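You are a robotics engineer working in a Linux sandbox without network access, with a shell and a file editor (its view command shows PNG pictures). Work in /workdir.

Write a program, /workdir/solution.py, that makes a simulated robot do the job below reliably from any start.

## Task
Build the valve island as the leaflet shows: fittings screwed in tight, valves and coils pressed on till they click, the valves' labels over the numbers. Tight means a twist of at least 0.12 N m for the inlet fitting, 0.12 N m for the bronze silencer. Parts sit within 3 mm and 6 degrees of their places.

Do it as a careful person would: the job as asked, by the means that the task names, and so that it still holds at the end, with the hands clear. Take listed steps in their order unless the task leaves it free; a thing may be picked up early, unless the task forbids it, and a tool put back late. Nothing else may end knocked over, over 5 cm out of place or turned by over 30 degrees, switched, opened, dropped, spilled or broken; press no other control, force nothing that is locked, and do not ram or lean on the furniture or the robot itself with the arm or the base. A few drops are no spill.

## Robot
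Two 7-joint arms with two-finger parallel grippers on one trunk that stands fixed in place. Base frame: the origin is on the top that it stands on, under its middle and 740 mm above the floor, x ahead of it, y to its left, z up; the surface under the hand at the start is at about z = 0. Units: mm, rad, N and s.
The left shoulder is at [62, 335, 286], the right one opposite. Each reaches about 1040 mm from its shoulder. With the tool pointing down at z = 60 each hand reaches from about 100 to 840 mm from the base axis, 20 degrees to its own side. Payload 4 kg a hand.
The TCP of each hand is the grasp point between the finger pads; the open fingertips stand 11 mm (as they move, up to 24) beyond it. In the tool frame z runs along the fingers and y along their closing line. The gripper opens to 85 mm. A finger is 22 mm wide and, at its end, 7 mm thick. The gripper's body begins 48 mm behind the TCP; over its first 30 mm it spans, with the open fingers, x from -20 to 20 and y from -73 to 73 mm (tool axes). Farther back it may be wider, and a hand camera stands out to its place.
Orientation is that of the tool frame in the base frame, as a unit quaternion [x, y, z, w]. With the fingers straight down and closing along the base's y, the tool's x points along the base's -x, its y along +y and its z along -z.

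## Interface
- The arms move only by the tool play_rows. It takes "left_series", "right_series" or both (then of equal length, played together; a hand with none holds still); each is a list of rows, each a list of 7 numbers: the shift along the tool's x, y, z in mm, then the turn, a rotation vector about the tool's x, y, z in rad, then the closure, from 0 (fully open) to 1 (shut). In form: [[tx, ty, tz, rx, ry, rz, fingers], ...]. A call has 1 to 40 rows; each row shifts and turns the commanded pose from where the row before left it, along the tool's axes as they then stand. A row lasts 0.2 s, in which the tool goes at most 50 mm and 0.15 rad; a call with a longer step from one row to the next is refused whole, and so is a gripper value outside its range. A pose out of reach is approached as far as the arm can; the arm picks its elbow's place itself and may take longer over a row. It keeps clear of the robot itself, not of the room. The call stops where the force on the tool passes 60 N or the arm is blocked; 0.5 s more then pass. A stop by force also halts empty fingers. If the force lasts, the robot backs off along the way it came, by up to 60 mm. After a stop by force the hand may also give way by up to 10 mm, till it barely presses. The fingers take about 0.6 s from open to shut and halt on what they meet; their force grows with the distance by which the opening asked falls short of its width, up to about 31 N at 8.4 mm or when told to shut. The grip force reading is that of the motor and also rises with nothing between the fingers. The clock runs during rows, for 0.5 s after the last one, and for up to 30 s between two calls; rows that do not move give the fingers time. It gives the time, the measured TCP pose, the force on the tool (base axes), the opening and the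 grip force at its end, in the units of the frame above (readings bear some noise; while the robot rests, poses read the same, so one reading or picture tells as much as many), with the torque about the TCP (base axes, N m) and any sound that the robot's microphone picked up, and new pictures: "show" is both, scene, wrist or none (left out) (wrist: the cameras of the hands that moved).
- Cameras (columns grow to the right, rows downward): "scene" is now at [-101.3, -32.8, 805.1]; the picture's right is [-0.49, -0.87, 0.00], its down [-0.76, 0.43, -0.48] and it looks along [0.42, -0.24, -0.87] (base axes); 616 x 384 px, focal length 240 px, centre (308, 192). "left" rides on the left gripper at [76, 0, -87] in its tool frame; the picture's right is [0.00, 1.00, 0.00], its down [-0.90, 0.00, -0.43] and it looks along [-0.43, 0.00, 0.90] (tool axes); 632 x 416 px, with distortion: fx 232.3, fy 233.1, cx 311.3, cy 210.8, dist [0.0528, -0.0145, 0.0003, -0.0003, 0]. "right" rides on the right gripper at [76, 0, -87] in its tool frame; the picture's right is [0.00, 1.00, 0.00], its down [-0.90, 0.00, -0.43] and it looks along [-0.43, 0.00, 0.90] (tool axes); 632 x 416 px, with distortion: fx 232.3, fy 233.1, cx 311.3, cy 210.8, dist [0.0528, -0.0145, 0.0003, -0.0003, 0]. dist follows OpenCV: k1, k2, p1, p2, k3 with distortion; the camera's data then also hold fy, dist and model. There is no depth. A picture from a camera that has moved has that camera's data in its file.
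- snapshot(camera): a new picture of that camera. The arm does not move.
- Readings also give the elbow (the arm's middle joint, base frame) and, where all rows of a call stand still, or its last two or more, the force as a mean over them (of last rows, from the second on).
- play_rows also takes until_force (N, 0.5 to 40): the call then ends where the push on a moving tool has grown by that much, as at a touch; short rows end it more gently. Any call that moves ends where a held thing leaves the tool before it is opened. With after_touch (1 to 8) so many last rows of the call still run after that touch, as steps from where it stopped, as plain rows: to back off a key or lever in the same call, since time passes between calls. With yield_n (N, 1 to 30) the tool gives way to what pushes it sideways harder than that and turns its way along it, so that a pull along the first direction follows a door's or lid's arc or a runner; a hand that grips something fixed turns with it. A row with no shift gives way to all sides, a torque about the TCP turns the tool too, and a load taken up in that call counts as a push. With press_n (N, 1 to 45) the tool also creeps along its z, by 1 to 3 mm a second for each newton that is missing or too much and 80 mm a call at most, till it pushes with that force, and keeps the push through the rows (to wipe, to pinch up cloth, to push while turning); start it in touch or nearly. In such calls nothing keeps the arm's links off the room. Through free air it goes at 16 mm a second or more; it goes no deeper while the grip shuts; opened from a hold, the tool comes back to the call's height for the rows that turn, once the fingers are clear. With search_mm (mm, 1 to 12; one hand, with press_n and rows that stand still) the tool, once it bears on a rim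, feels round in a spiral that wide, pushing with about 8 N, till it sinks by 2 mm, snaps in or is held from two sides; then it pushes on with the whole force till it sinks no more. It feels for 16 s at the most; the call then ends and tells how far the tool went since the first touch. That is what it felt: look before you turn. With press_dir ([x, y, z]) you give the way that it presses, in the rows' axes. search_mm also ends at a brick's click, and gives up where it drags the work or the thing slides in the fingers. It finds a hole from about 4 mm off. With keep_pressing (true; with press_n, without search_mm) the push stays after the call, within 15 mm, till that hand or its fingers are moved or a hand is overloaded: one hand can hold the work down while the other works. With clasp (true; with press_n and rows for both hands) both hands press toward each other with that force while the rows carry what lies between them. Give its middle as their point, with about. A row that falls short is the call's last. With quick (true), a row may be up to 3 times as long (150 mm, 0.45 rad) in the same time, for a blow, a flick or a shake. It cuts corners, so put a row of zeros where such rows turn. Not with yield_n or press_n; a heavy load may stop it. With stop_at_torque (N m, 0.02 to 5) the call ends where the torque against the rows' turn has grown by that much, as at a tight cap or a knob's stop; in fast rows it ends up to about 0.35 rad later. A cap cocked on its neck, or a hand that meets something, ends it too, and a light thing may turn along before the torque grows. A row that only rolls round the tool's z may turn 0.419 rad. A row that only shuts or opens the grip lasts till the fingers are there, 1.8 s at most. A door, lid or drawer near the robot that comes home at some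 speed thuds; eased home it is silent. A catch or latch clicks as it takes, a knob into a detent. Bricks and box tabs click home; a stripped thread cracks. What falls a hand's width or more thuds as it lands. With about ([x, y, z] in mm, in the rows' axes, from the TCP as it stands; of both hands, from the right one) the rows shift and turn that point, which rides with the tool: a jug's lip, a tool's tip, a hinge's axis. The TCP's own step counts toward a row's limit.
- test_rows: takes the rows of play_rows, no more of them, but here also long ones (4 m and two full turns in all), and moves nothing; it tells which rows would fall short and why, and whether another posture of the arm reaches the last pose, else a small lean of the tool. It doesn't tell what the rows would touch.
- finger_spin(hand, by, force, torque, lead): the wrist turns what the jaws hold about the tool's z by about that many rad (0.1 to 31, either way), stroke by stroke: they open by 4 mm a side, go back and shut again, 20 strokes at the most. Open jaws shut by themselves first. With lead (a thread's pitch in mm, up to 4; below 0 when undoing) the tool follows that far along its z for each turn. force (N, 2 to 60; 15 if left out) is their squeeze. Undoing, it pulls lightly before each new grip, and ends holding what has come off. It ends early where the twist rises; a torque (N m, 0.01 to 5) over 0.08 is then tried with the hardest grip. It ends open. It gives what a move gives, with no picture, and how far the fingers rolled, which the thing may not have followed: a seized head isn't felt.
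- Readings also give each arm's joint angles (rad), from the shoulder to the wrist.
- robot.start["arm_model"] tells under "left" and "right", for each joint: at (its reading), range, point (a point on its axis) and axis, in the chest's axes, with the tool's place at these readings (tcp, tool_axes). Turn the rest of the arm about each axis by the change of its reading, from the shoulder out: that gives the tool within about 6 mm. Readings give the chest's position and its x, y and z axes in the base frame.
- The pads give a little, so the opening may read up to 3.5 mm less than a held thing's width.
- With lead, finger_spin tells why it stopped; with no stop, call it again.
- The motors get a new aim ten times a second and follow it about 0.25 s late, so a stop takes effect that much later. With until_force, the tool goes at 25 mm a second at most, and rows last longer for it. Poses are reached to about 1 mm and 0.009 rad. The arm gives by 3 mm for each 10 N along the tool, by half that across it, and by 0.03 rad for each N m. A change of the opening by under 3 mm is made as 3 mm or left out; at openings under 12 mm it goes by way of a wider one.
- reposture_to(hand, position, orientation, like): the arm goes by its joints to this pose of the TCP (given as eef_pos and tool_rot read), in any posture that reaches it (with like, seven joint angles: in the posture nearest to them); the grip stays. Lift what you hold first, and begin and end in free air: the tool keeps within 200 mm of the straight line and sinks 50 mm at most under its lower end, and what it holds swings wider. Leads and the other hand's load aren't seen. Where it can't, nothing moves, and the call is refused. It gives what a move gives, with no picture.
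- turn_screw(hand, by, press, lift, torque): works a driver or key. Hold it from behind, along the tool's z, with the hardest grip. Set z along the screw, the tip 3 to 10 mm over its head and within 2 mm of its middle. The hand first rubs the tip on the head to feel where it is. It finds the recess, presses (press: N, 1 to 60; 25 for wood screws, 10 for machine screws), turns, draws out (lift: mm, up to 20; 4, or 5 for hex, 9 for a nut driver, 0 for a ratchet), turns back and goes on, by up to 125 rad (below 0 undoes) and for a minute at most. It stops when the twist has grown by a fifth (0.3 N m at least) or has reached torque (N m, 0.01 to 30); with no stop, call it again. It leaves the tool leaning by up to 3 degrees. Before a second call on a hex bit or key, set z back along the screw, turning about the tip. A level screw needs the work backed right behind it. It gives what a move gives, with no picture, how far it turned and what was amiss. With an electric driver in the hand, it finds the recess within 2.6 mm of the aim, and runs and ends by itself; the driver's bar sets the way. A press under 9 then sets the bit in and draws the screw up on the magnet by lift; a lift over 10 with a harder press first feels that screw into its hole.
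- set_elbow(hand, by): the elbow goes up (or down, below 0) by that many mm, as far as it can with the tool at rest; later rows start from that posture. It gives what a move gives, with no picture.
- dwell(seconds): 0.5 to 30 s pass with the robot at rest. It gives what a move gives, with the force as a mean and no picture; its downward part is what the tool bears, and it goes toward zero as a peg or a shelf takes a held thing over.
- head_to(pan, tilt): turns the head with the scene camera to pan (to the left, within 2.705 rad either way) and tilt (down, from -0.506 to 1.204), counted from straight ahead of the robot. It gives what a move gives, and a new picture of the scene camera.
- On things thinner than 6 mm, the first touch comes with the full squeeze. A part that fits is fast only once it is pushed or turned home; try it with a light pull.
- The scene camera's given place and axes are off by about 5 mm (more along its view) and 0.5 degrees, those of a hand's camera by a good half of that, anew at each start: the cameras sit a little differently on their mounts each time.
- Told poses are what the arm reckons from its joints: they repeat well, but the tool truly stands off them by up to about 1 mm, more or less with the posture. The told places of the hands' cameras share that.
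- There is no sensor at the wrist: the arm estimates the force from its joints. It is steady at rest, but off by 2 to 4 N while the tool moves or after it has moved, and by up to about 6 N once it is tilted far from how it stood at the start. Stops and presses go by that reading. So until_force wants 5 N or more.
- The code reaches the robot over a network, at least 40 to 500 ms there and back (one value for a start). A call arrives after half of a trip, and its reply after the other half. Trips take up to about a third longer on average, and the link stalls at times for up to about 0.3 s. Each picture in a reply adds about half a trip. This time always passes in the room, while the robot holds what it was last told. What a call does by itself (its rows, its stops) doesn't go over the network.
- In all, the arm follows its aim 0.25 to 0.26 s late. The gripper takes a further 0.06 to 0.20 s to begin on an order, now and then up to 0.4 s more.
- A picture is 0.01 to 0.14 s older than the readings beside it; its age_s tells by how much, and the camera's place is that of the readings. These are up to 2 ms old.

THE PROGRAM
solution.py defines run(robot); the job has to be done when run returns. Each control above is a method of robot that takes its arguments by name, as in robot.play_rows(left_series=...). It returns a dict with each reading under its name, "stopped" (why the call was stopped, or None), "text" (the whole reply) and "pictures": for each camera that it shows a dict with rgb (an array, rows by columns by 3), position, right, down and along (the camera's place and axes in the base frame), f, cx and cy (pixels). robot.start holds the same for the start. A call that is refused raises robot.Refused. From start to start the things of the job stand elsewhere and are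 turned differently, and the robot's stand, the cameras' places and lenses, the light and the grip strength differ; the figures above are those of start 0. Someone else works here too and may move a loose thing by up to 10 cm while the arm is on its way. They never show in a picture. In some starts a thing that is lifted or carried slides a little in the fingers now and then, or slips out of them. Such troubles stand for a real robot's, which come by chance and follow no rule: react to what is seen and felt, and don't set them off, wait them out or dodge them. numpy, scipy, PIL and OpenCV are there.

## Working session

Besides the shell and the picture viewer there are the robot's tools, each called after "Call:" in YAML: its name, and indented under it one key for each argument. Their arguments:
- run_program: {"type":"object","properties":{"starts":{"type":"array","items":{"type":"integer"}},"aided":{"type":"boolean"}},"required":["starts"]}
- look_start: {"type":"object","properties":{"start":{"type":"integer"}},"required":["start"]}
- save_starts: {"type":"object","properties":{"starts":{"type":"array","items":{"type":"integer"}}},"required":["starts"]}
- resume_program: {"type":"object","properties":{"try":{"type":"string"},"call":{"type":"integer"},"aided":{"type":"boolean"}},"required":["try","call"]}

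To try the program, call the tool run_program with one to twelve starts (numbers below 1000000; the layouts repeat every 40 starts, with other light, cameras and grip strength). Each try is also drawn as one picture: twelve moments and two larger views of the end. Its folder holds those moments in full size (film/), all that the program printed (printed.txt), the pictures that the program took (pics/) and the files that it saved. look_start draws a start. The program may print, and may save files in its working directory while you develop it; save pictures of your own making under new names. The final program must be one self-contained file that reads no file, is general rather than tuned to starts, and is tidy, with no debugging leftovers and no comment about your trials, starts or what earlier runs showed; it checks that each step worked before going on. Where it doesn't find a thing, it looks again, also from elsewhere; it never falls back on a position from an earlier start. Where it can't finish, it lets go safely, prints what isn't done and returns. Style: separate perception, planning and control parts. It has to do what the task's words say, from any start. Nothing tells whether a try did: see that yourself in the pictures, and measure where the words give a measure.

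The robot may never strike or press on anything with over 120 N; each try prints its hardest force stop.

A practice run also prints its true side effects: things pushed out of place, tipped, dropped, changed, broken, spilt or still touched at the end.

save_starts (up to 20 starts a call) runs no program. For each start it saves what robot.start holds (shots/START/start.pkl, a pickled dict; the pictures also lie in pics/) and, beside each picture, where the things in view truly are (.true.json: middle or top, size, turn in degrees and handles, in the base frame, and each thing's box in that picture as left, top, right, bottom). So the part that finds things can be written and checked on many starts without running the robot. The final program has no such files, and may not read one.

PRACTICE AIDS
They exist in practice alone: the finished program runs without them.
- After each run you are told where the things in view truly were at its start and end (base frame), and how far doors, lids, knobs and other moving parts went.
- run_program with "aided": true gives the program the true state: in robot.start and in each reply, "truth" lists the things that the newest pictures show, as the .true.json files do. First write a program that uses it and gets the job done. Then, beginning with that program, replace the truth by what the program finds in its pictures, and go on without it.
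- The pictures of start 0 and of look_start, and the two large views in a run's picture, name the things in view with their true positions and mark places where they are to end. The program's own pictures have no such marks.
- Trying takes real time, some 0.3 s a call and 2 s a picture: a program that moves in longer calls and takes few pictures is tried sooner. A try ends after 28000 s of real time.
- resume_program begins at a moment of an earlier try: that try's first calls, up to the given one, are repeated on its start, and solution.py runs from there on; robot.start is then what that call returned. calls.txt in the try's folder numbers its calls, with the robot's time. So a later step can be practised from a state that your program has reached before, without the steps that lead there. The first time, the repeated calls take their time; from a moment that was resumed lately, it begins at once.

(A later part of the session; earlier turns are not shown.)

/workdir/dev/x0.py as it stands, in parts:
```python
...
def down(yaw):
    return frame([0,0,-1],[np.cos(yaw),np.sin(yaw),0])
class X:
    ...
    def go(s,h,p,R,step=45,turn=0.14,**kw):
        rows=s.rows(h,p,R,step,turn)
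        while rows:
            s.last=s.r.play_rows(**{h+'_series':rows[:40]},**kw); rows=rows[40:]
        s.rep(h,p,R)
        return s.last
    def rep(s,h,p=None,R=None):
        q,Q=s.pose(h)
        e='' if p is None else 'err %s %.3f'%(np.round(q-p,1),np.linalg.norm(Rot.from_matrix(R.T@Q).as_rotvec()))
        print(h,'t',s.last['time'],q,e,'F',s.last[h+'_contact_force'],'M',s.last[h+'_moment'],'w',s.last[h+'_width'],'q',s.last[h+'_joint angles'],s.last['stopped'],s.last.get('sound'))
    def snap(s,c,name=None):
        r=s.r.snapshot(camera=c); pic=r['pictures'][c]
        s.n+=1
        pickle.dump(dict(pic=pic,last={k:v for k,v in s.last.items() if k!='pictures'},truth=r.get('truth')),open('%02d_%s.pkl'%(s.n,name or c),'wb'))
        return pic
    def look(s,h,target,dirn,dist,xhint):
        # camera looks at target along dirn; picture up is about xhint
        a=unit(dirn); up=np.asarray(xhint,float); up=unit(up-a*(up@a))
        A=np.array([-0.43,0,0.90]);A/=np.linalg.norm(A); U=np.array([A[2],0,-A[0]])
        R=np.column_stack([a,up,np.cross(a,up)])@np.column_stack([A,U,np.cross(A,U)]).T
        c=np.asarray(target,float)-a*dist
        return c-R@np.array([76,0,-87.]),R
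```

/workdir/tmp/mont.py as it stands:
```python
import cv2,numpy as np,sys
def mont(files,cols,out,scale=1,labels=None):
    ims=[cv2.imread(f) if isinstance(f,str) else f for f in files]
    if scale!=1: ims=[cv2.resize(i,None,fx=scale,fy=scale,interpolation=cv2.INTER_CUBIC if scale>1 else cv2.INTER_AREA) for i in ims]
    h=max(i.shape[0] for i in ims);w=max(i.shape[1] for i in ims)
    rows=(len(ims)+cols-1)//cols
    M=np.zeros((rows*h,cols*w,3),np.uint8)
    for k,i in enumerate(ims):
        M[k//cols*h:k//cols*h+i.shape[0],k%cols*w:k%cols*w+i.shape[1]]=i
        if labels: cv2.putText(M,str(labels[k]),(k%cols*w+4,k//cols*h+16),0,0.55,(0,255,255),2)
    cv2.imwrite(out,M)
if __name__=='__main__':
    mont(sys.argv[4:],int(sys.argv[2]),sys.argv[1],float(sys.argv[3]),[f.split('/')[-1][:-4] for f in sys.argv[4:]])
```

View /workdir/tmp/m0.png

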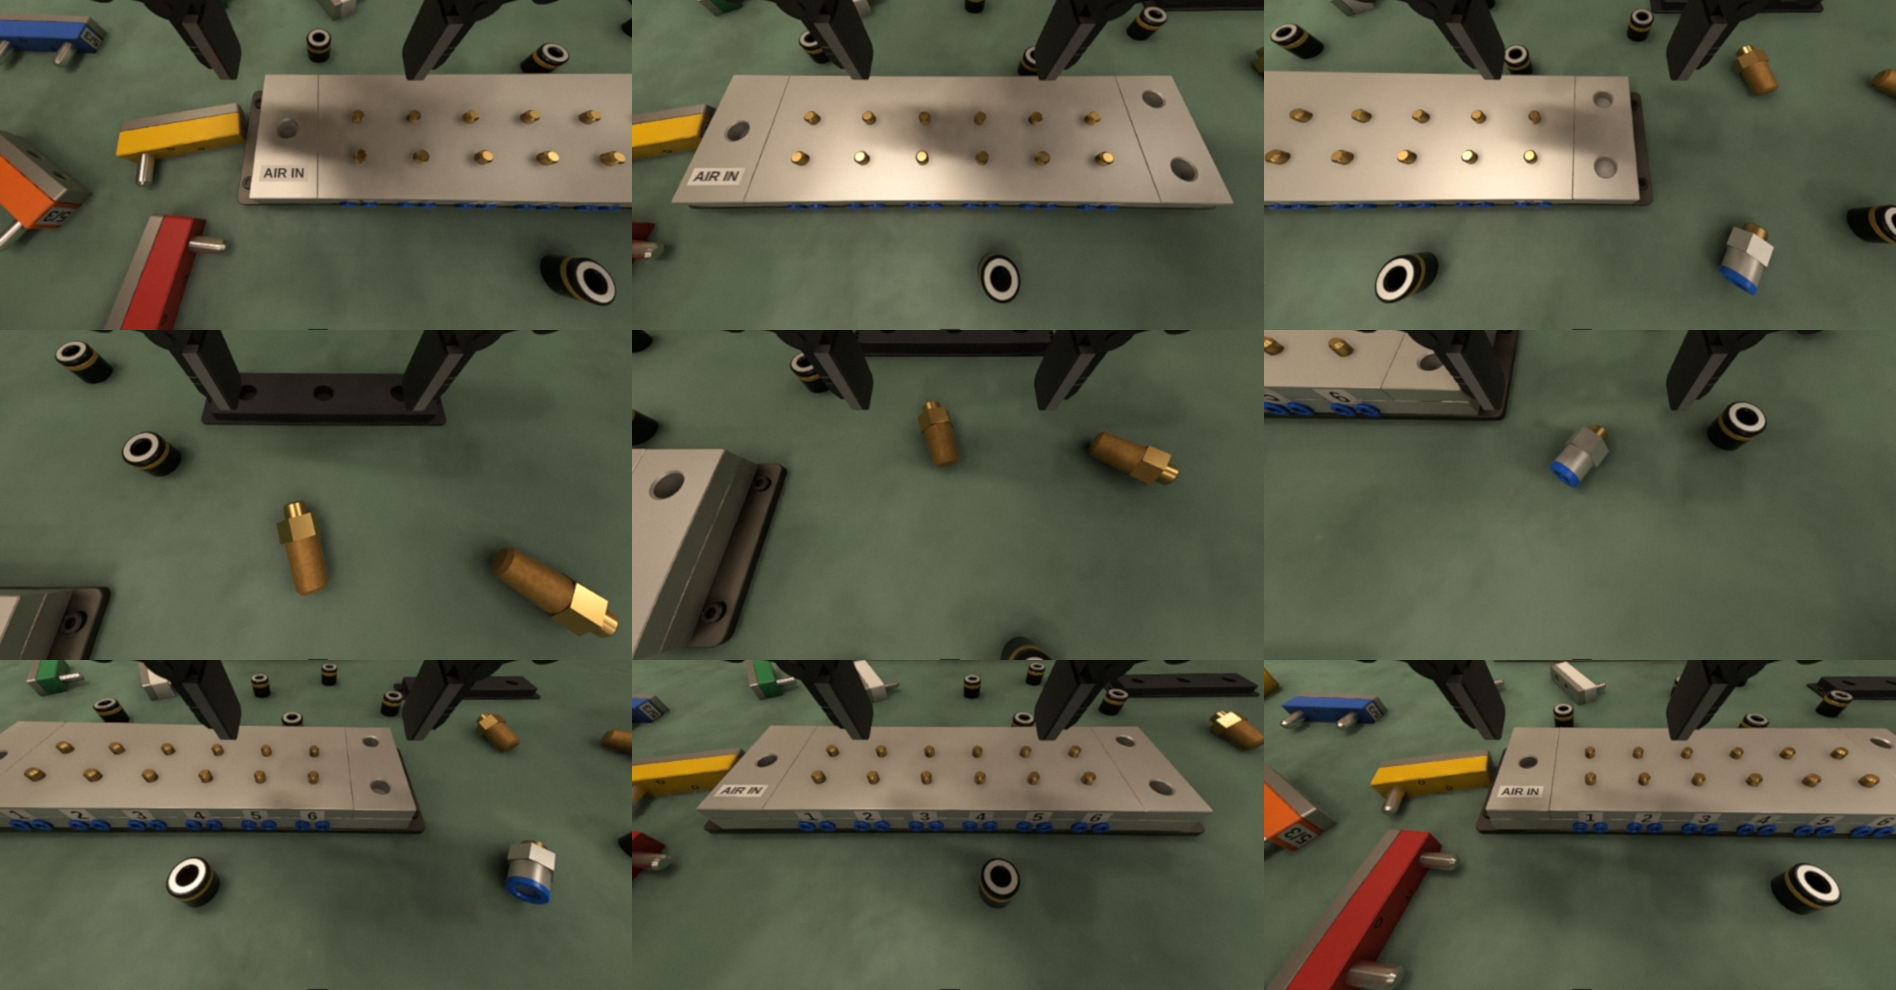

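View /workdir/tmp/m1.png

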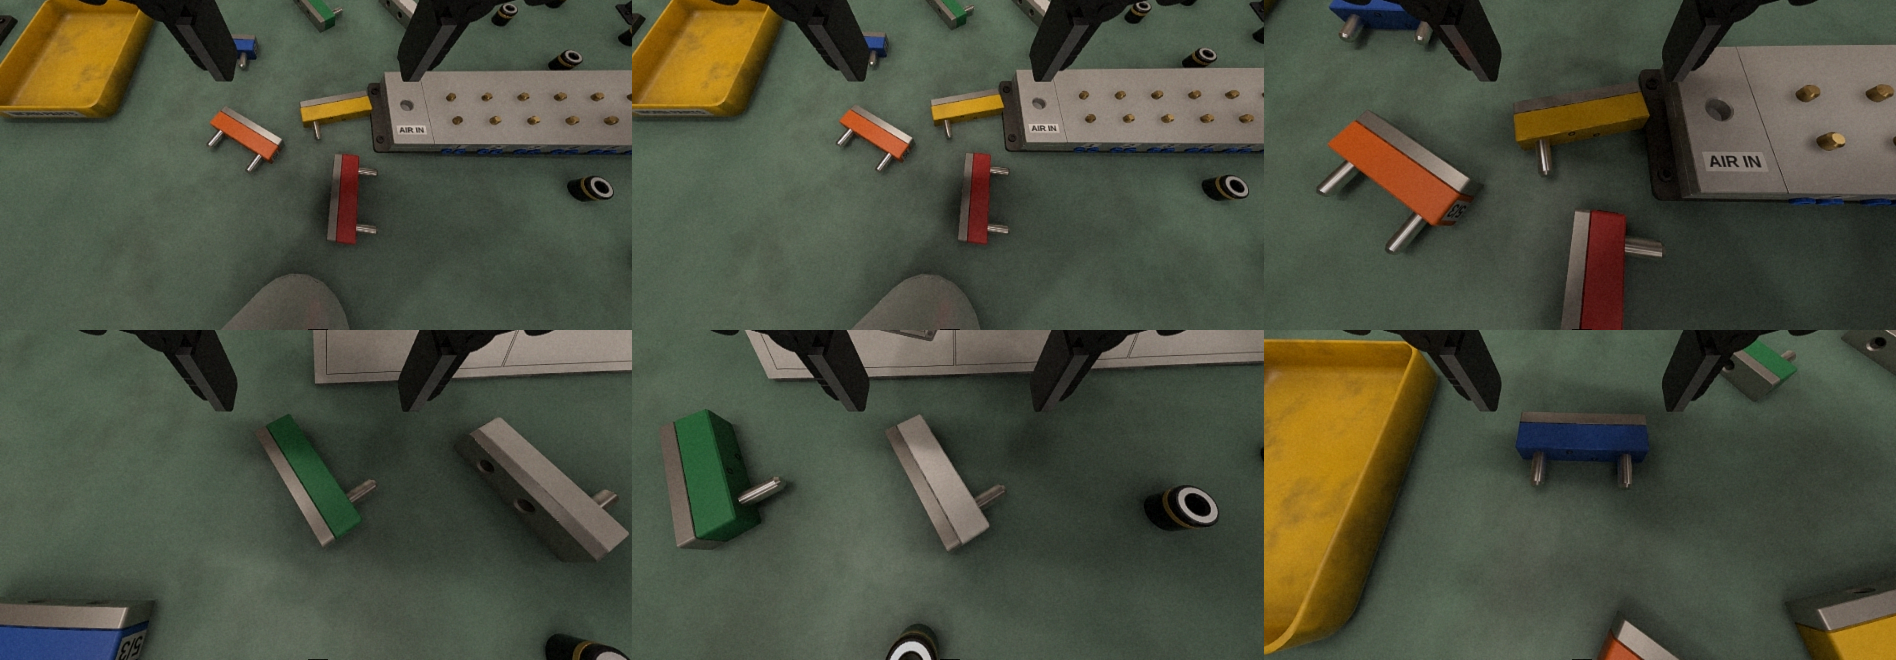

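```bash
cd /workdir
cat > dev/e1.py <<'E'
def run(robot):
    x=X(robot)
    x.go('left',[350,550,330],down(np.pi))
    x.go('right',[330,-93,200],down(np.pi))
    def rows(rs,**k):
        x.last=robot.play_rows(right_series=rs,**k); x.rep('right')
    print('zeros'); 
    for i in range(2): rows([[0]*7]*2)
    print('small')
    for i in range(4): rows([[0.5,0,0,0,0,0,0]])
    for i in range(3): rows([[0,0,0,0,0.004,0,0]])
    print('back and forth')
    for i in range(3):
        rows([[40,0,0,0,0,0,0]]*2); rows([[-40,0,0,0,0,0,0]]*2)
    print('slow end')
    rows([[40,0,0,0,0,0,0]]*2+[[0]*7]*3); rows([[-40,0,0,0,0,0,0]]*2+[[0]*7]*3)
    for g in (0.2,0.4,0.5,0.6,0.7,0.8,0.9,1.0,0.6,0.4,0):
        rows([[0]*6+[g]]); print(g,x.last['right_grip_force']); x.snap('right','g%02d'%(g*10))
    print(x.last['text'])
    # look at the right gripper from the left one
    x.go('right',[400,0,200],down(np.pi))
    p,R=x.look('left',[400,0,270],[0,-1,-0.3],330,[0,0,-1])
    x.go('left',p,R); x.snap('left')
    x.grip['right']=1; rows([[0]*6+[1]]); x.snap('left')
    x.go('right',[400,0,200],down(np.pi/2)); x.snap('left')
    x.grip['right']=0.6; rows([[0]*6+[.6]]); x.snap('left')
    x.grip['right']=0; rows([[0]*6+[0]]); x.snap('left')
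    x.go('left',[350,550,330],down(np.pi))
    for yaw in (90,45,0,-45):
        p,R=x.look('right',[280,68,30],[-0.25*np.cos(np.radians(yaw)),-0.25*np.sin(np.radians(yaw)),-1],200,[np.cos(np.radians(yaw)),np.sin(np.radians(yaw)),0])
        x.go('right',p,R); x.snap('right')
E
cat dev/x0.py dev/e1.py > solution.py
```

```text
(no output)
```

Call:
run_program:
  starts: [3]

```text
start 3: the program ran to its end; ended at 62 s after 61 calls; force stops 0; side effects: none; picture: runs/006_start3/film.png
truly, at the start (base frame, mm): red valve middle [170.0, 275.0, 10.0], turned -142.0 degrees; white valve middle [444.0, 177.0, 10.0], turned -142.0 degrees; blue valve middle [355.0, 438.0, 10.0], turned 133.0 degrees; yellow valve middle [260.0, 289.0, 10.0], turned 109.0 degrees; green valve middle [448.0, 311.0, 10.0], turned -140.0 degrees; orange valve middle [229.0, 396.0, 10.0], turned 103.0 degrees; solenoid coil middle [455.0, -41.0, 11.0], turned -129.0 degrees; solenoid coil middle [580.0, -183.0, 11.0], turned -111.0 degrees; solenoid coil middle [382.0, -112.0, 11.0], turned 68.0 degrees; solenoid coil middle [421.0, 47.0, 11.0], turned -172.0 degrees; solenoid coil middle [210.0, -249.0, 11.0], turned -119.0 degrees; solenoid coil middle [181.0, 43.0, 11.0], turned -74.0 degrees; solenoid coil middle [355.0, 192.0, 11.0], turned -132.0 degrees; solenoid coil middle [116.0, 13.0, 11.0], turned 64.0 degrees; solenoid coil middle [337.0, -1.0, 11.0], turned -99.0 degrees; inlet fitting middle [192.0, -159.0, 12.0], turned 143.0 degrees
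truly, at the end (base frame, mm): red valve middle [170.0, 275.0, 10.0], turned -142.0 degrees; white valve middle [444.0, 177.0, 10.0], turned -142.0 degrees; blue valve middle [355.0, 438.0, 10.0], turned 133.0 degrees; yellow valve middle [260.0, 289.0, 10.0], turned 109.0 degrees; green valve middle [448.0, 311.0, 10.0], turned -140.0 degrees; orange valve middle [229.0, 396.0, 10.0], turned 103.0 degrees; solenoid coil middle [455.0, -41.0, 11.0], turned -129.0 degrees; solenoid coil middle [580.0, -183.0, 11.0], turned -111.0 degrees; solenoid coil middle [382.0, -112.0, 11.0], turned 68.0 degrees; solenoid coil middle [421.0, 47.0, 11.0], turned -172.0 degrees; solenoid coil middle [210.0, -249.0, 11.0], turned -119.0 degrees; solenoid coil middle [181.0, 43.0, 11.0], turned -74.0 degrees; solenoid coil middle [355.0, 192.0, 11.0], turned -132.0 degrees; solenoid coil middle [116.0, 13.0, 11.0], turned 64.0 degrees; solenoid coil middle [337.0, -1.0, 11.0], turned -99.0 degrees; inlet fitting middle [192.0, -159.0, 12.0], turned 143.0 degrees
orce: 0.1
left_joint angles: [0.351, 0.243, 1.265, 1.669, -0.234, 1.401, -2.196]
left_elbow: [164.1, 302.9, 693.0]
right_eef_pos: [328.1, -92.7, 200.4]
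right_tool_rot: [0.001, 1.0, 0.0, -0.006]
right_contact_force: [-1.1, -1.3, 1.5]
right_mean force: [-1.23, -1.36, 1.52]
right_moment: [0.14, -0.08, -0.06]
right_width: 84.7
right_grip_force: 0.0
right_joint angles: [0.197, 0.325, -0.658, 1.923, 0.225, 0.979, 2.182]
right_elbow: [188.9, -311.1, 686.1]
right joints allow a turn about the tool's z of: [6.283, -1.92]
chest position: [0.0, -0.1, 285.9]
chest axes: [[1.0, 0.0, 0.0], [0.0, 1.0, 0.0], [0.0, 0.0, 1.0]]
head pan, tilt: [-0.019, 1.087]
right t 38.9 [ 3.994e+02 -1.000e-01  1.994e+02] err [-0.6 -0.1 -0.6] 0.006 F [-0.8, -2.7, -0.7] M [0.34, -0.19, 0.03] w 84.7 q [0.389, 0.567, -0.6, 1.557, 0.34, 1.129, 2.075] None None
left t 42.1 [400.7 199.9 362.6] err [ 0.7 -0.7 -0. ] 0.005 F [1.2, -1.6, 1.5] M [0.34, 0.23, 0.06] w 85.1 q [0.518, 0.222, 0.981, 1.857, -0.895, 1.653, -0.916] None None
right t 44.5 [ 3.990e+02 -2.000e-01  1.994e+02]  F [-1.2, -2.5, -0.6] M [0.38, -0.22, 0.0] w 0.0 q [0.387, 0.564, -0.6, 1.564, 0.342, 1.122, 2.073] None None
right t 47.8 [400.6   0.6 199.8] err [ 0.6  0.6 -0.2] 0.005 F [-0.3, -2.0, 0.6] M [0.32, -0.03, -0.09] w 0.0 q [0.621, 0.504, -0.223, 1.564, 0.12, 1.091, 0.702] None None
right t 49.3 [4.008e+02 3.000e-01 1.997e+02]  F [-0.3, -2.1, 0.6] M [0.33, -0.04, -0.09] w 34.0 q [0.62, 0.504, -0.223, 1.564, 0.12, 1.091, 0.703] None None
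right t 50.8 [4.008e+02 3.000e-01 1.997e+02]  F [-0.2, -2.2, 0.6] M [0.35, -0.02, -0.09] w 85.1 q [0.62, 0.504, -0.223, 1.564, 0.12, 1.091, 0.703] None None
left t 54.3 [350.3 551.  331.4] err [0.3 1.  1.4] 0.007 F [2.1, -0.1, -0.4] M [0.06, 0.29, 0.04] w 85.1 q [0.36, 0.255, 1.286, 1.66, -0.241, 1.414, -2.183] None None
right t 55.8 [280.4  59.6 123.5] err [ 0.4  0.2 -0.1] 0.004 F [-1.4, -2.8, 0.6] M [0.35, -0.16, -0.01] w 85.1 q [0.787, 0.48, -0.262, 1.95, 0.033, 0.557, 0.532] None None
right t 57.9 [273.6  61.5 123.7] err [-0.3 -0.4  0.1] 0.010 F [-0.3, -0.9, 0.7] M [0.11, -0.01, -0.04] w 85.1 q [1.201, 0.443, 0.124, 1.993, 0.002, 0.51, -0.314] None None
right t 59.9 [271.2  68.2 124.3] err [-0.2  0.2  0.7] 0.005 F [-1.6, -1.0, -0.3] M [0.21, -0.13, -0.07] w 85.1 q [1.529, 0.536, 0.454, 1.869, -0.063, 0.7, -1.096] None None
right t 62.0 [274.5  73.5 123.3] err [ 0.6 -0.6 -0.3] 0.002 F [0.3, -1.7, -0.5] M [0.1, 0.18, -0.1] w 85.1 q [1.632, 0.681, 0.681, 1.688, -0.258, 0.967, -1.689] None None
```

```bash
cd /workdir; sed -e 's/ M \[[^]]*\]//' -e 's/ q \[.*//' runs/006_start3/printed.txt | cut -c1-120; ls runs/006_start3
```

```text
left t 2.4 [350.1 550.3 329.5] err [ 0.1  0.3 -0.5] 0.002 F [1.2, 0.5, 0.3] w 85.1
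right t 4.2 [329.9 -93.3 200.3] err [-0.1 -0.3  0.3] 0.004 F [-0.1, -1.2, 0.2] w 85.1
zeros
right t 5.2 [329.8 -93.4 200.1]  F [0.0, -0.5, -0.5] w 85.1
right t 6.3 [329.8 -93.4 200.2]  F [-0.1, -0.5, -0.5] w 85.1
small
right t 7.1 [329.8 -93.4 200.2]  F [-0.1, -0.7, -0.4] w 85.1
right t 8.0 [328.5 -93.2 200.1]  F [0.1, -0.4, 0.4] w 85.1
right t 8.8 [328.7 -93.2 200.2]  F [0.1, -0.4, 0.4] w 85.1
right t 9.7 [327.6 -93.2 199.9]  F [0.2, 0.1, -0.8] w 85.1
right t 10.6 [327.9 -93.1 200.2]  F [-0.4, -0.3, -0.5] w 85.1
right t 11.4 [327.9 -93.1 200.2]  F [-0.4, -0.4, -0.4] w 85.1
right t 12.3 [327.9 -93.1 200.2]  F [-0.5, -0.3, -0.5] w 85.1
back and forth
right t 13.5 [247.8 -93.  201.2]  F [0.0, -0.4, 0.8] w 85.1
right t 14.7 [328.2 -93.2 200.2]  F [-1.5, -0.4, -2.0] w 85.1
right t 15.9 [247.5 -93.1 200.9]  F [0.7, -1.3, -0.2] w 85.1
right t 17.1 [328.8 -93.  200.1]  F [-0.9, -0.7, -0.1] w 85.1
right t 18.1 [247.6 -93.3 201.7]  F [0.9, -0.9, -1.5] w 85.1
right t 19.2 [327.9 -93.3 200.6]  F [-1.7, -0.2, -0.7] w 85.1
slow end
right t 20.8 [248.  -92.8 201.2]  F [1.3, -1.2, -0.2] w 85.1
right t 22.5 [328.2 -92.7 200.4]  F [-1.3, -1.4, 1.3] w 85.1
right t 23.8 [328.1 -92.7 200.5]  F [-1.1, -1.3, 1.4] w 68.1
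0.2 0.0
right t 25.2 [328.1 -92.7 200.4]  F [-1.2, -1.3, 1.5] w 51.1
0.4 0.1
right t 26.5 [328.1 -92.7 200.4]  F [-1.3, -1.3, 1.5] w 42.2
0.5 0.1
right t 27.8 [328.1 -92.7 200.4]  F [-1.3, -1.3, 1.5] w 34.0
0.6 0.0
right t 29.1 [328.1 -92.7 200.4]  F [-1.3, -1.3, 1.5] w 25.2
0.7 0.1
right t 30.4 [328.1 -92.7 200.4]  F [-1.3, -1.4, 1.5] w 17.0
0.8 0.1
right t 31.8 [328.1 -92.7 200.4]  F [-1.3, -1.4, 1.5] w 8.5
0.9 0.0
right t 33.0 [328.1 -92.7 200.4]  F [-1.2, -1.4, 1.6] w 0.0
1.0 27.4
right t 34.5 [328.2 -92.7 200.4]  F [-1.2, -1.3, 1.5] w 34.0
0.6 0.1
right t 35.9 [328.1 -92.7 200.4]  F [-1.2, -1.3, 1.6] w 50.7
0.4 0.0
right t 37.4 [328.1 -92.7 200.4]  F [-1.1, -1.3, 1.5] w 84.7
0 0.0
time: 37.4
left_eef_pos: [350.1, 550.2, 329.5]
left_tool_rot: [0.0, 1.0, 0.0, 0.0]
left_contact_force: [1.3, 0.4, 0.1]
left_mean force: [1.32, 0.35, 0.2]
left_moment: [0.0, 0.26, 0.07]
left_width: 85.1
left_grip_force: 0.1
left_joint angles: [0.351, 0.243, 1.265, 1.669, -0.234, 1.401, -2.196]
left_elbow: [164.1, 302.9, 693.0]
right_eef_pos: [328.1, -92.7, 200.4]
right_tool_rot: [0.001, 1.0, 0.0, -0.006]
right_contact_force: [-1.1, -1.3, 1.5]
right_mean force: [-1.23, -1.36, 1.52]
right_moment: [0.14, -0.08, -0.06]
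right_width: 84.7
right_grip_force: 0.0
right_joint angles: [0.197, 0.325, -0.658, 1.923, 0.225, 0.979, 2.182]
right_elbow: [188.9, -311.1, 686.1]
right joints allow a turn about the tool's z of: [6.283, -1.92]
chest position: [0.0, -0.1, 285.9]
chest axes: [[1.0, 0.0, 0.0], [0.0, 1.0, 0.0], [0.0, 0.0, 1.0]]
head pan, tilt: [-0.019, 1.087]
right t 38.9 [ 3.994e+02 -1.000e-01  1.994e+02] err [-0.6 -0.1 -0.6] 0.006 F [-0.8, -2.7, -0.7] w 84.7
left t 42.1 [400.7 199.9 362.6] err [ 0.7 -0.7 -0. ] 0.005 F [1.2, -1.6, 1.5] w 85.1
right t 44.5 [ 3.990e+02 -2.000e-01  1.994e+02]  F [-1.2, -2.5, -0.6] w 0.0
right t 47.8 [400.6   0.6 199.8] err [ 0.6  0.6 -0.2] 0.005 F [-0.3, -2.0, 0.6] w 0.0
right t 49.3 [4.008e+02 3.000e-01 1.997e+02]  F [-0.3, -2.1, 0.6] w 34.0
right t 50.8 [4.008e+02 3.000e-01 1.997e+02]  F [-0.2, -2.2, 0.6] w 85.1
left t 54.3 [350.3 551.  331.4] err [0.3 1.  1.4] 0.007 F [2.1, -0.1, -0.4] w 85.1
right t 55.8 [280.4  59.6 123.5] err [ 0.4  0.2 -0.1] 0.004 F [-1.4, -2.8, 0.6] w 85.1
right t 57.9 [273.6  61.5 123.7] err [-0.3 -0.4  0.1] 0.010 F [-0.3, -0.9, 0.7] w 85.1
right t 59.9 [271.2  68.2 124.3] err [-0.2  0.2  0.7] 0.005 F [-1.6, -1.0, -0.3] w 85.1
right t 62.0 [274.5  73.5 123.3] err [ 0.6 -0.6 -0.3] 0.002 F [0.3, -1.7, -0.5] w 85.1
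01_g02.pkl
02_g04.pkl
03_g05.pkl
04_g06.pkl
05_g07.pkl
06_g08.pkl
07_g09.pkl
08_g10.pkl
09_g06.pkl
10_g04.pkl
11_g00.pkl
12_left.pkl
13_left.pkl
14_left.pkl
15_left.pkl
16_left.pkl
17_right.pkl
18_right.pkl
19_right.pkl
20_right.pkl
calls.txt
film
film.png
pics
printed.txt
solution.py
```

```bash
cd /workdir/tmp; cat > u.py <<'E'
import pickle,cv2,numpy as np,glob,json
from mont import mont
def L(f): return pickle.load(open(f,'rb'))
def bgr(p): return np.ascontiguousarray(p['rgb'][:,:,::-1])
def gam(i,g=0.6): return (255*(i/255.)**g).astype(np.uint8)
E
python3 -c "
from u import *
fs=sorted(glob.glob('../runs/006_start3/*_left.pkl'))
ims=[gam(bgr(L(f)['pic'])[::-1,::-1][90:330,216:416].copy()) for f in fs]
mont(ims,5,'m0.png',1.8)
fs=sorted(glob.glob('../runs/006_start3/*_g*.pkl'))
ims=[gam(bgr(L(f)['pic'])[200:,160:470].copy(),0.45) for f in (fs[10],fs[3],fs[5],fs[7])]
mont(ims,4,'m1.png',1.5)
a=cv2.imread('m0.png');b=cv2.imread('m1.png');mont([a,b],1,'m0.png')
"
```

```text
(no output)
```

View /workdir/tmp/m0.png

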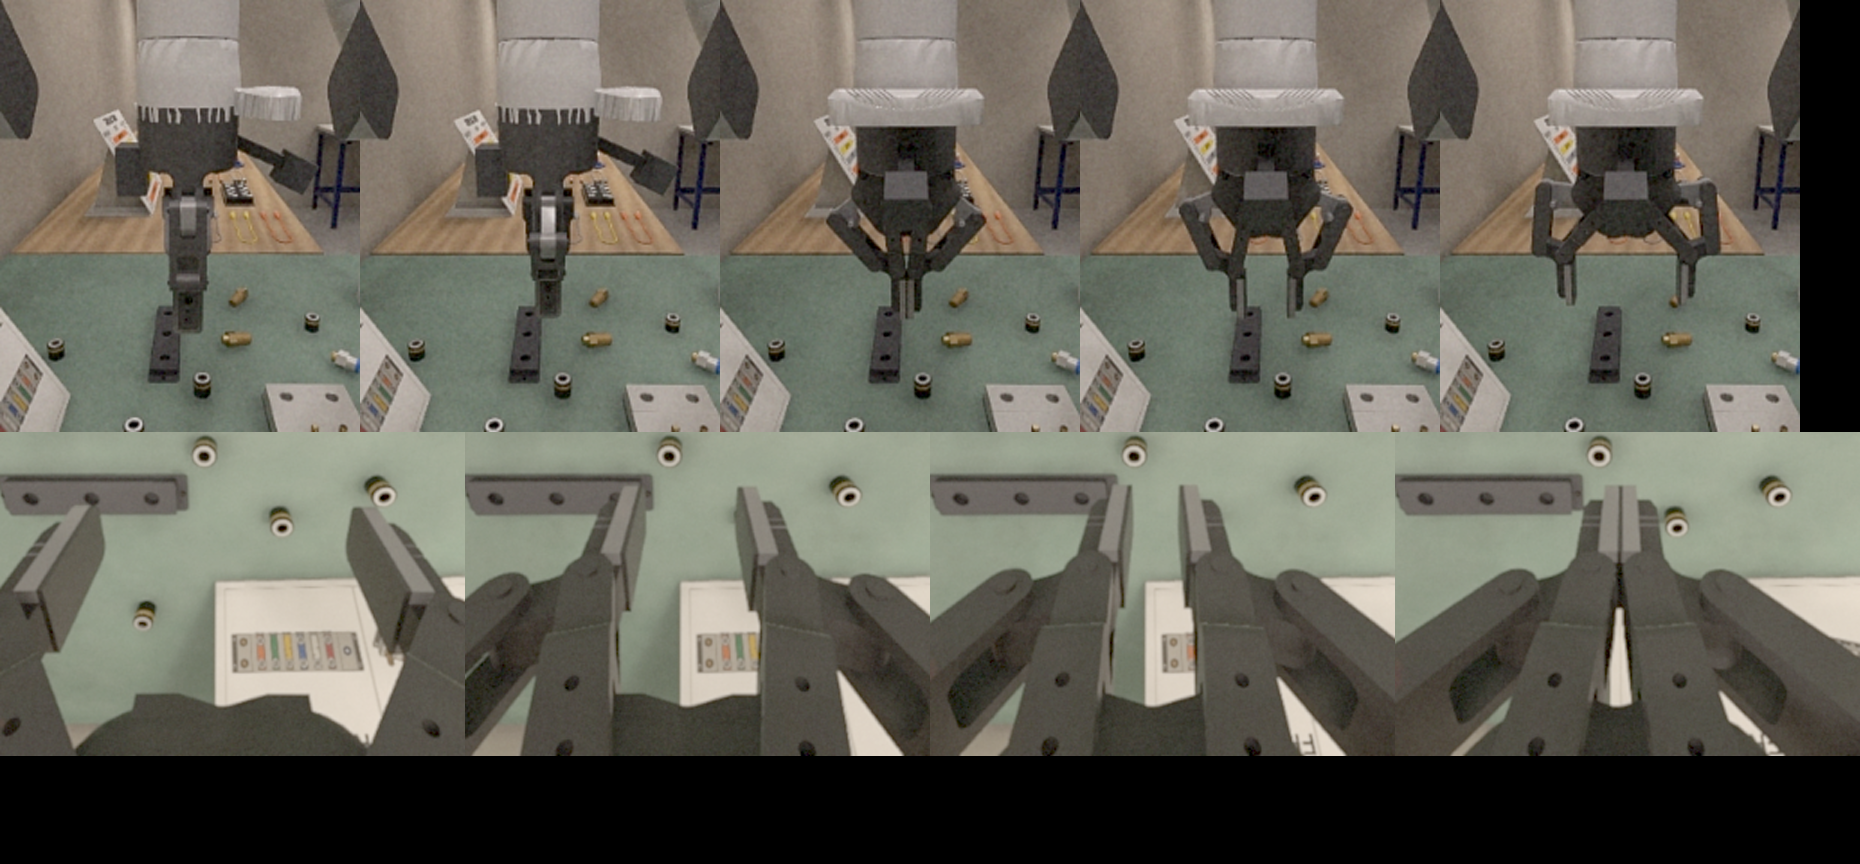

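```bash
cd /workdir/tmp; cat >> u.py <<'E'
from scipy.spatial.transform import Rotation as Rot
def proj(p,P,cal=None):
    R=np.array([p['right'],p['down'],p['along']]); c=np.array(p['position'],float)
    Q=(np.asarray(P,float)-c)@R.T
    if cal is not None: Q=(Q-cal[:3])@Rot.from_rotvec(cal[3:]).as_matrix()
    x=Q[...,0]/Q[...,2];y=Q[...,1]/Q[...,2]
    if 'dist' in p:
        k1,k2,p1,p2,k3=p['dist']; r2=x*x+y*y; g=1+r2*(k1+r2*(k2+r2*k3))
        x,y=x*g+2*p1*x*y+p2*(r2+2*x*x),y*g+p1*(r2+2*y*y)+2*p2*x*y
    return np.stack([p['f']*x+p['cx'],p.get('fy',p['f'])*y+p['cy']],-1)
def ray(p,uv):
    uv=np.asarray(uv,float).reshape(-1,1,2)
    K=np.array([[p['f'],0,p['cx']],[0,p.get('fy',p['f']),p['cy']],[0,0,1]])
    n=cv2.undistortPoints(uv,K,np.array(p.get('dist',[0]*5),float)).reshape(-1,2)
    return np.c_[n,np.ones(len(n))]@np.array([p['right'],p['down'],p['along']])
def onz(p,uv,z=0):
    r=ray(p,uv); c=np.array(p['position']); return c+r*((z-c[2])/r[:,2])[:,None]
def ortho(p,c,yaw,w,h,z,res=3,cal=None,grid=0):
    # picture right = -y', up = +x' of frame yawed
    u=(np.arange(int(w*res))-w*res/2)/res; v=(np.arange(int(h*res))-h*res/2)/res
    U,V=np.meshgrid(u,v); ex=np.array([np.cos(yaw),np.sin(yaw)]); ey=np.array([-ex[1],ex[0]])
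    P=np.dstack([c[0]-V*ex[0]-U*ey[0],c[1]-V*ex[1]-U*ey[1],np.full(U.shape,z)])
    m=proj(p,P,cal).astype(np.float32)
    im=cv2.remap(bgr(p),m[...,0],m[...,1],cv2.INTER_CUBIC)
    if grid:
        for a in np.arange(-(w//2//grid)*grid,w/2,grid):
            for b in np.arange(-(h//2//grid)*grid,h/2,grid):
                cv2.circle(im,(int(round((a+w/2)*res)),int(round((b+h/2)*res))),1 if (a or b) else 3,(0,0,255),-1)
    return im
E
cat > a1.py <<'E'
from u import *
fs=sorted(glob.glob('../runs/005_start3/*_right.pkl'))
ps=[L(f)['pic'] for f in fs]
f2=sorted(glob.glob('../runs/006_start3/*_right.pkl'))
qs=[L(f)['pic'] for f in f2]
def sc(z):
    ims=[cv2.cvtColor(ortho(p,[280,68],0,260,60,z,2),cv2.COLOR_BGR2LAB)[...,2].astype(np.float32) for p in ps[:3]]
    return ims
ims=[ortho(p,[280,68],0,380,120,36,2.4,grid=10) for p in (ps[0],ps[1],ps[2],qs[0],qs[2],ps[7])]
mont(ims,2,'m0.png')
E
python3 a1.py
```

```text
(no output)
```

View /workdir/tmp/m0.png

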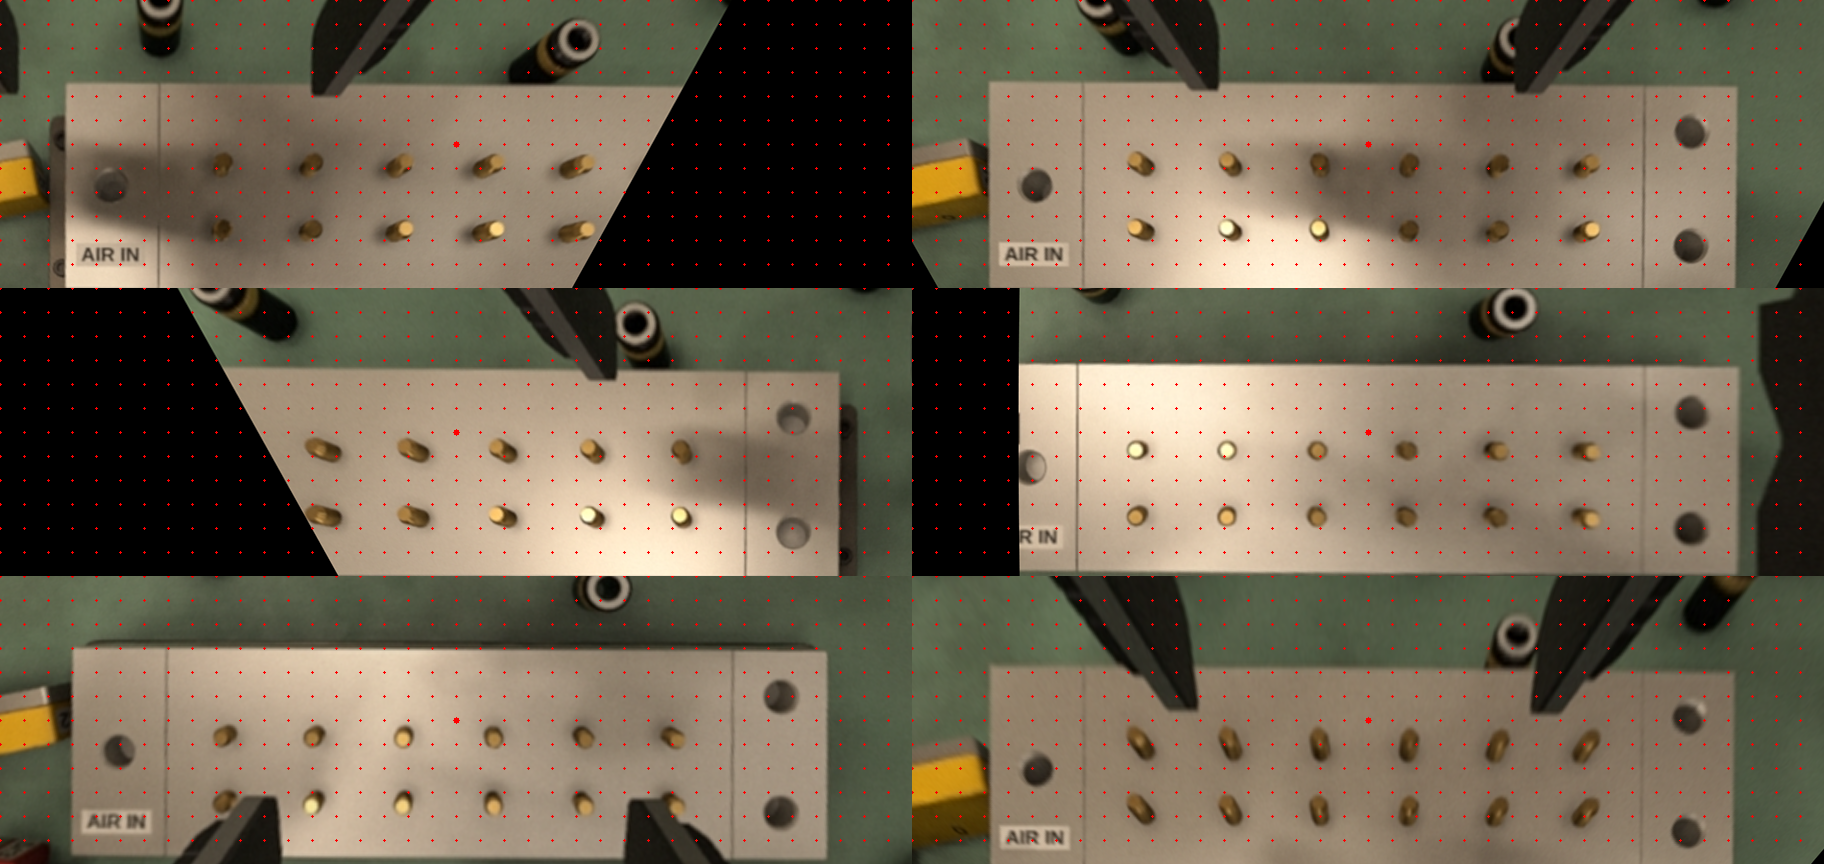

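```bash
cd /workdir/tmp; cat > a1.py <<'E'
from u import *
ps=[L(f)['pic'] for f in sorted(glob.glob('../runs/005_start3/*_right.pkl'))]
ls=[L(f)['pic'] for f in sorted(glob.glob('../runs/005_start3/*_left.pkl'))]
print(onz(ps[3],[632-303,416-86-(548-330)],10),onz(ps[3],[632-323,416-86-63],15))
ims=[ortho(ps[3],[338,-209],0,60,60,10,7,grid=5),ortho(ps[2],[192,-159],np.radians(-15),60,60,11,7,grid=5),ortho(ps[2],[181,43],0,60,60,22,7,grid=5),
ortho(ps[7],[181,43],0,60,60,22,7,grid=5)]
mont([gam(i,.8) for i in ims],4,'m0.png')
ims=[ortho(ls[2],[229,396],np.radians(-30),110,70,20,5,grid=5),ortho(ls[3],[448,311],np.radians(115),110,70,20,5,grid=5),ortho(ps[3],[432,-222],0,190,110,14,3,grid=10)]
mont([gam(i,.6) for i in ims],3,'m1.png')
a=cv2.imread('m0.png');b=cv2.imread('m1.png');mont([a,b],1,'m0.png')
E
python3 a1.py
```

```text
[[ 328.79846425 -206.89965015   10.        ]] [[ 428.36501494 -217.74680102   15.        ]]
```

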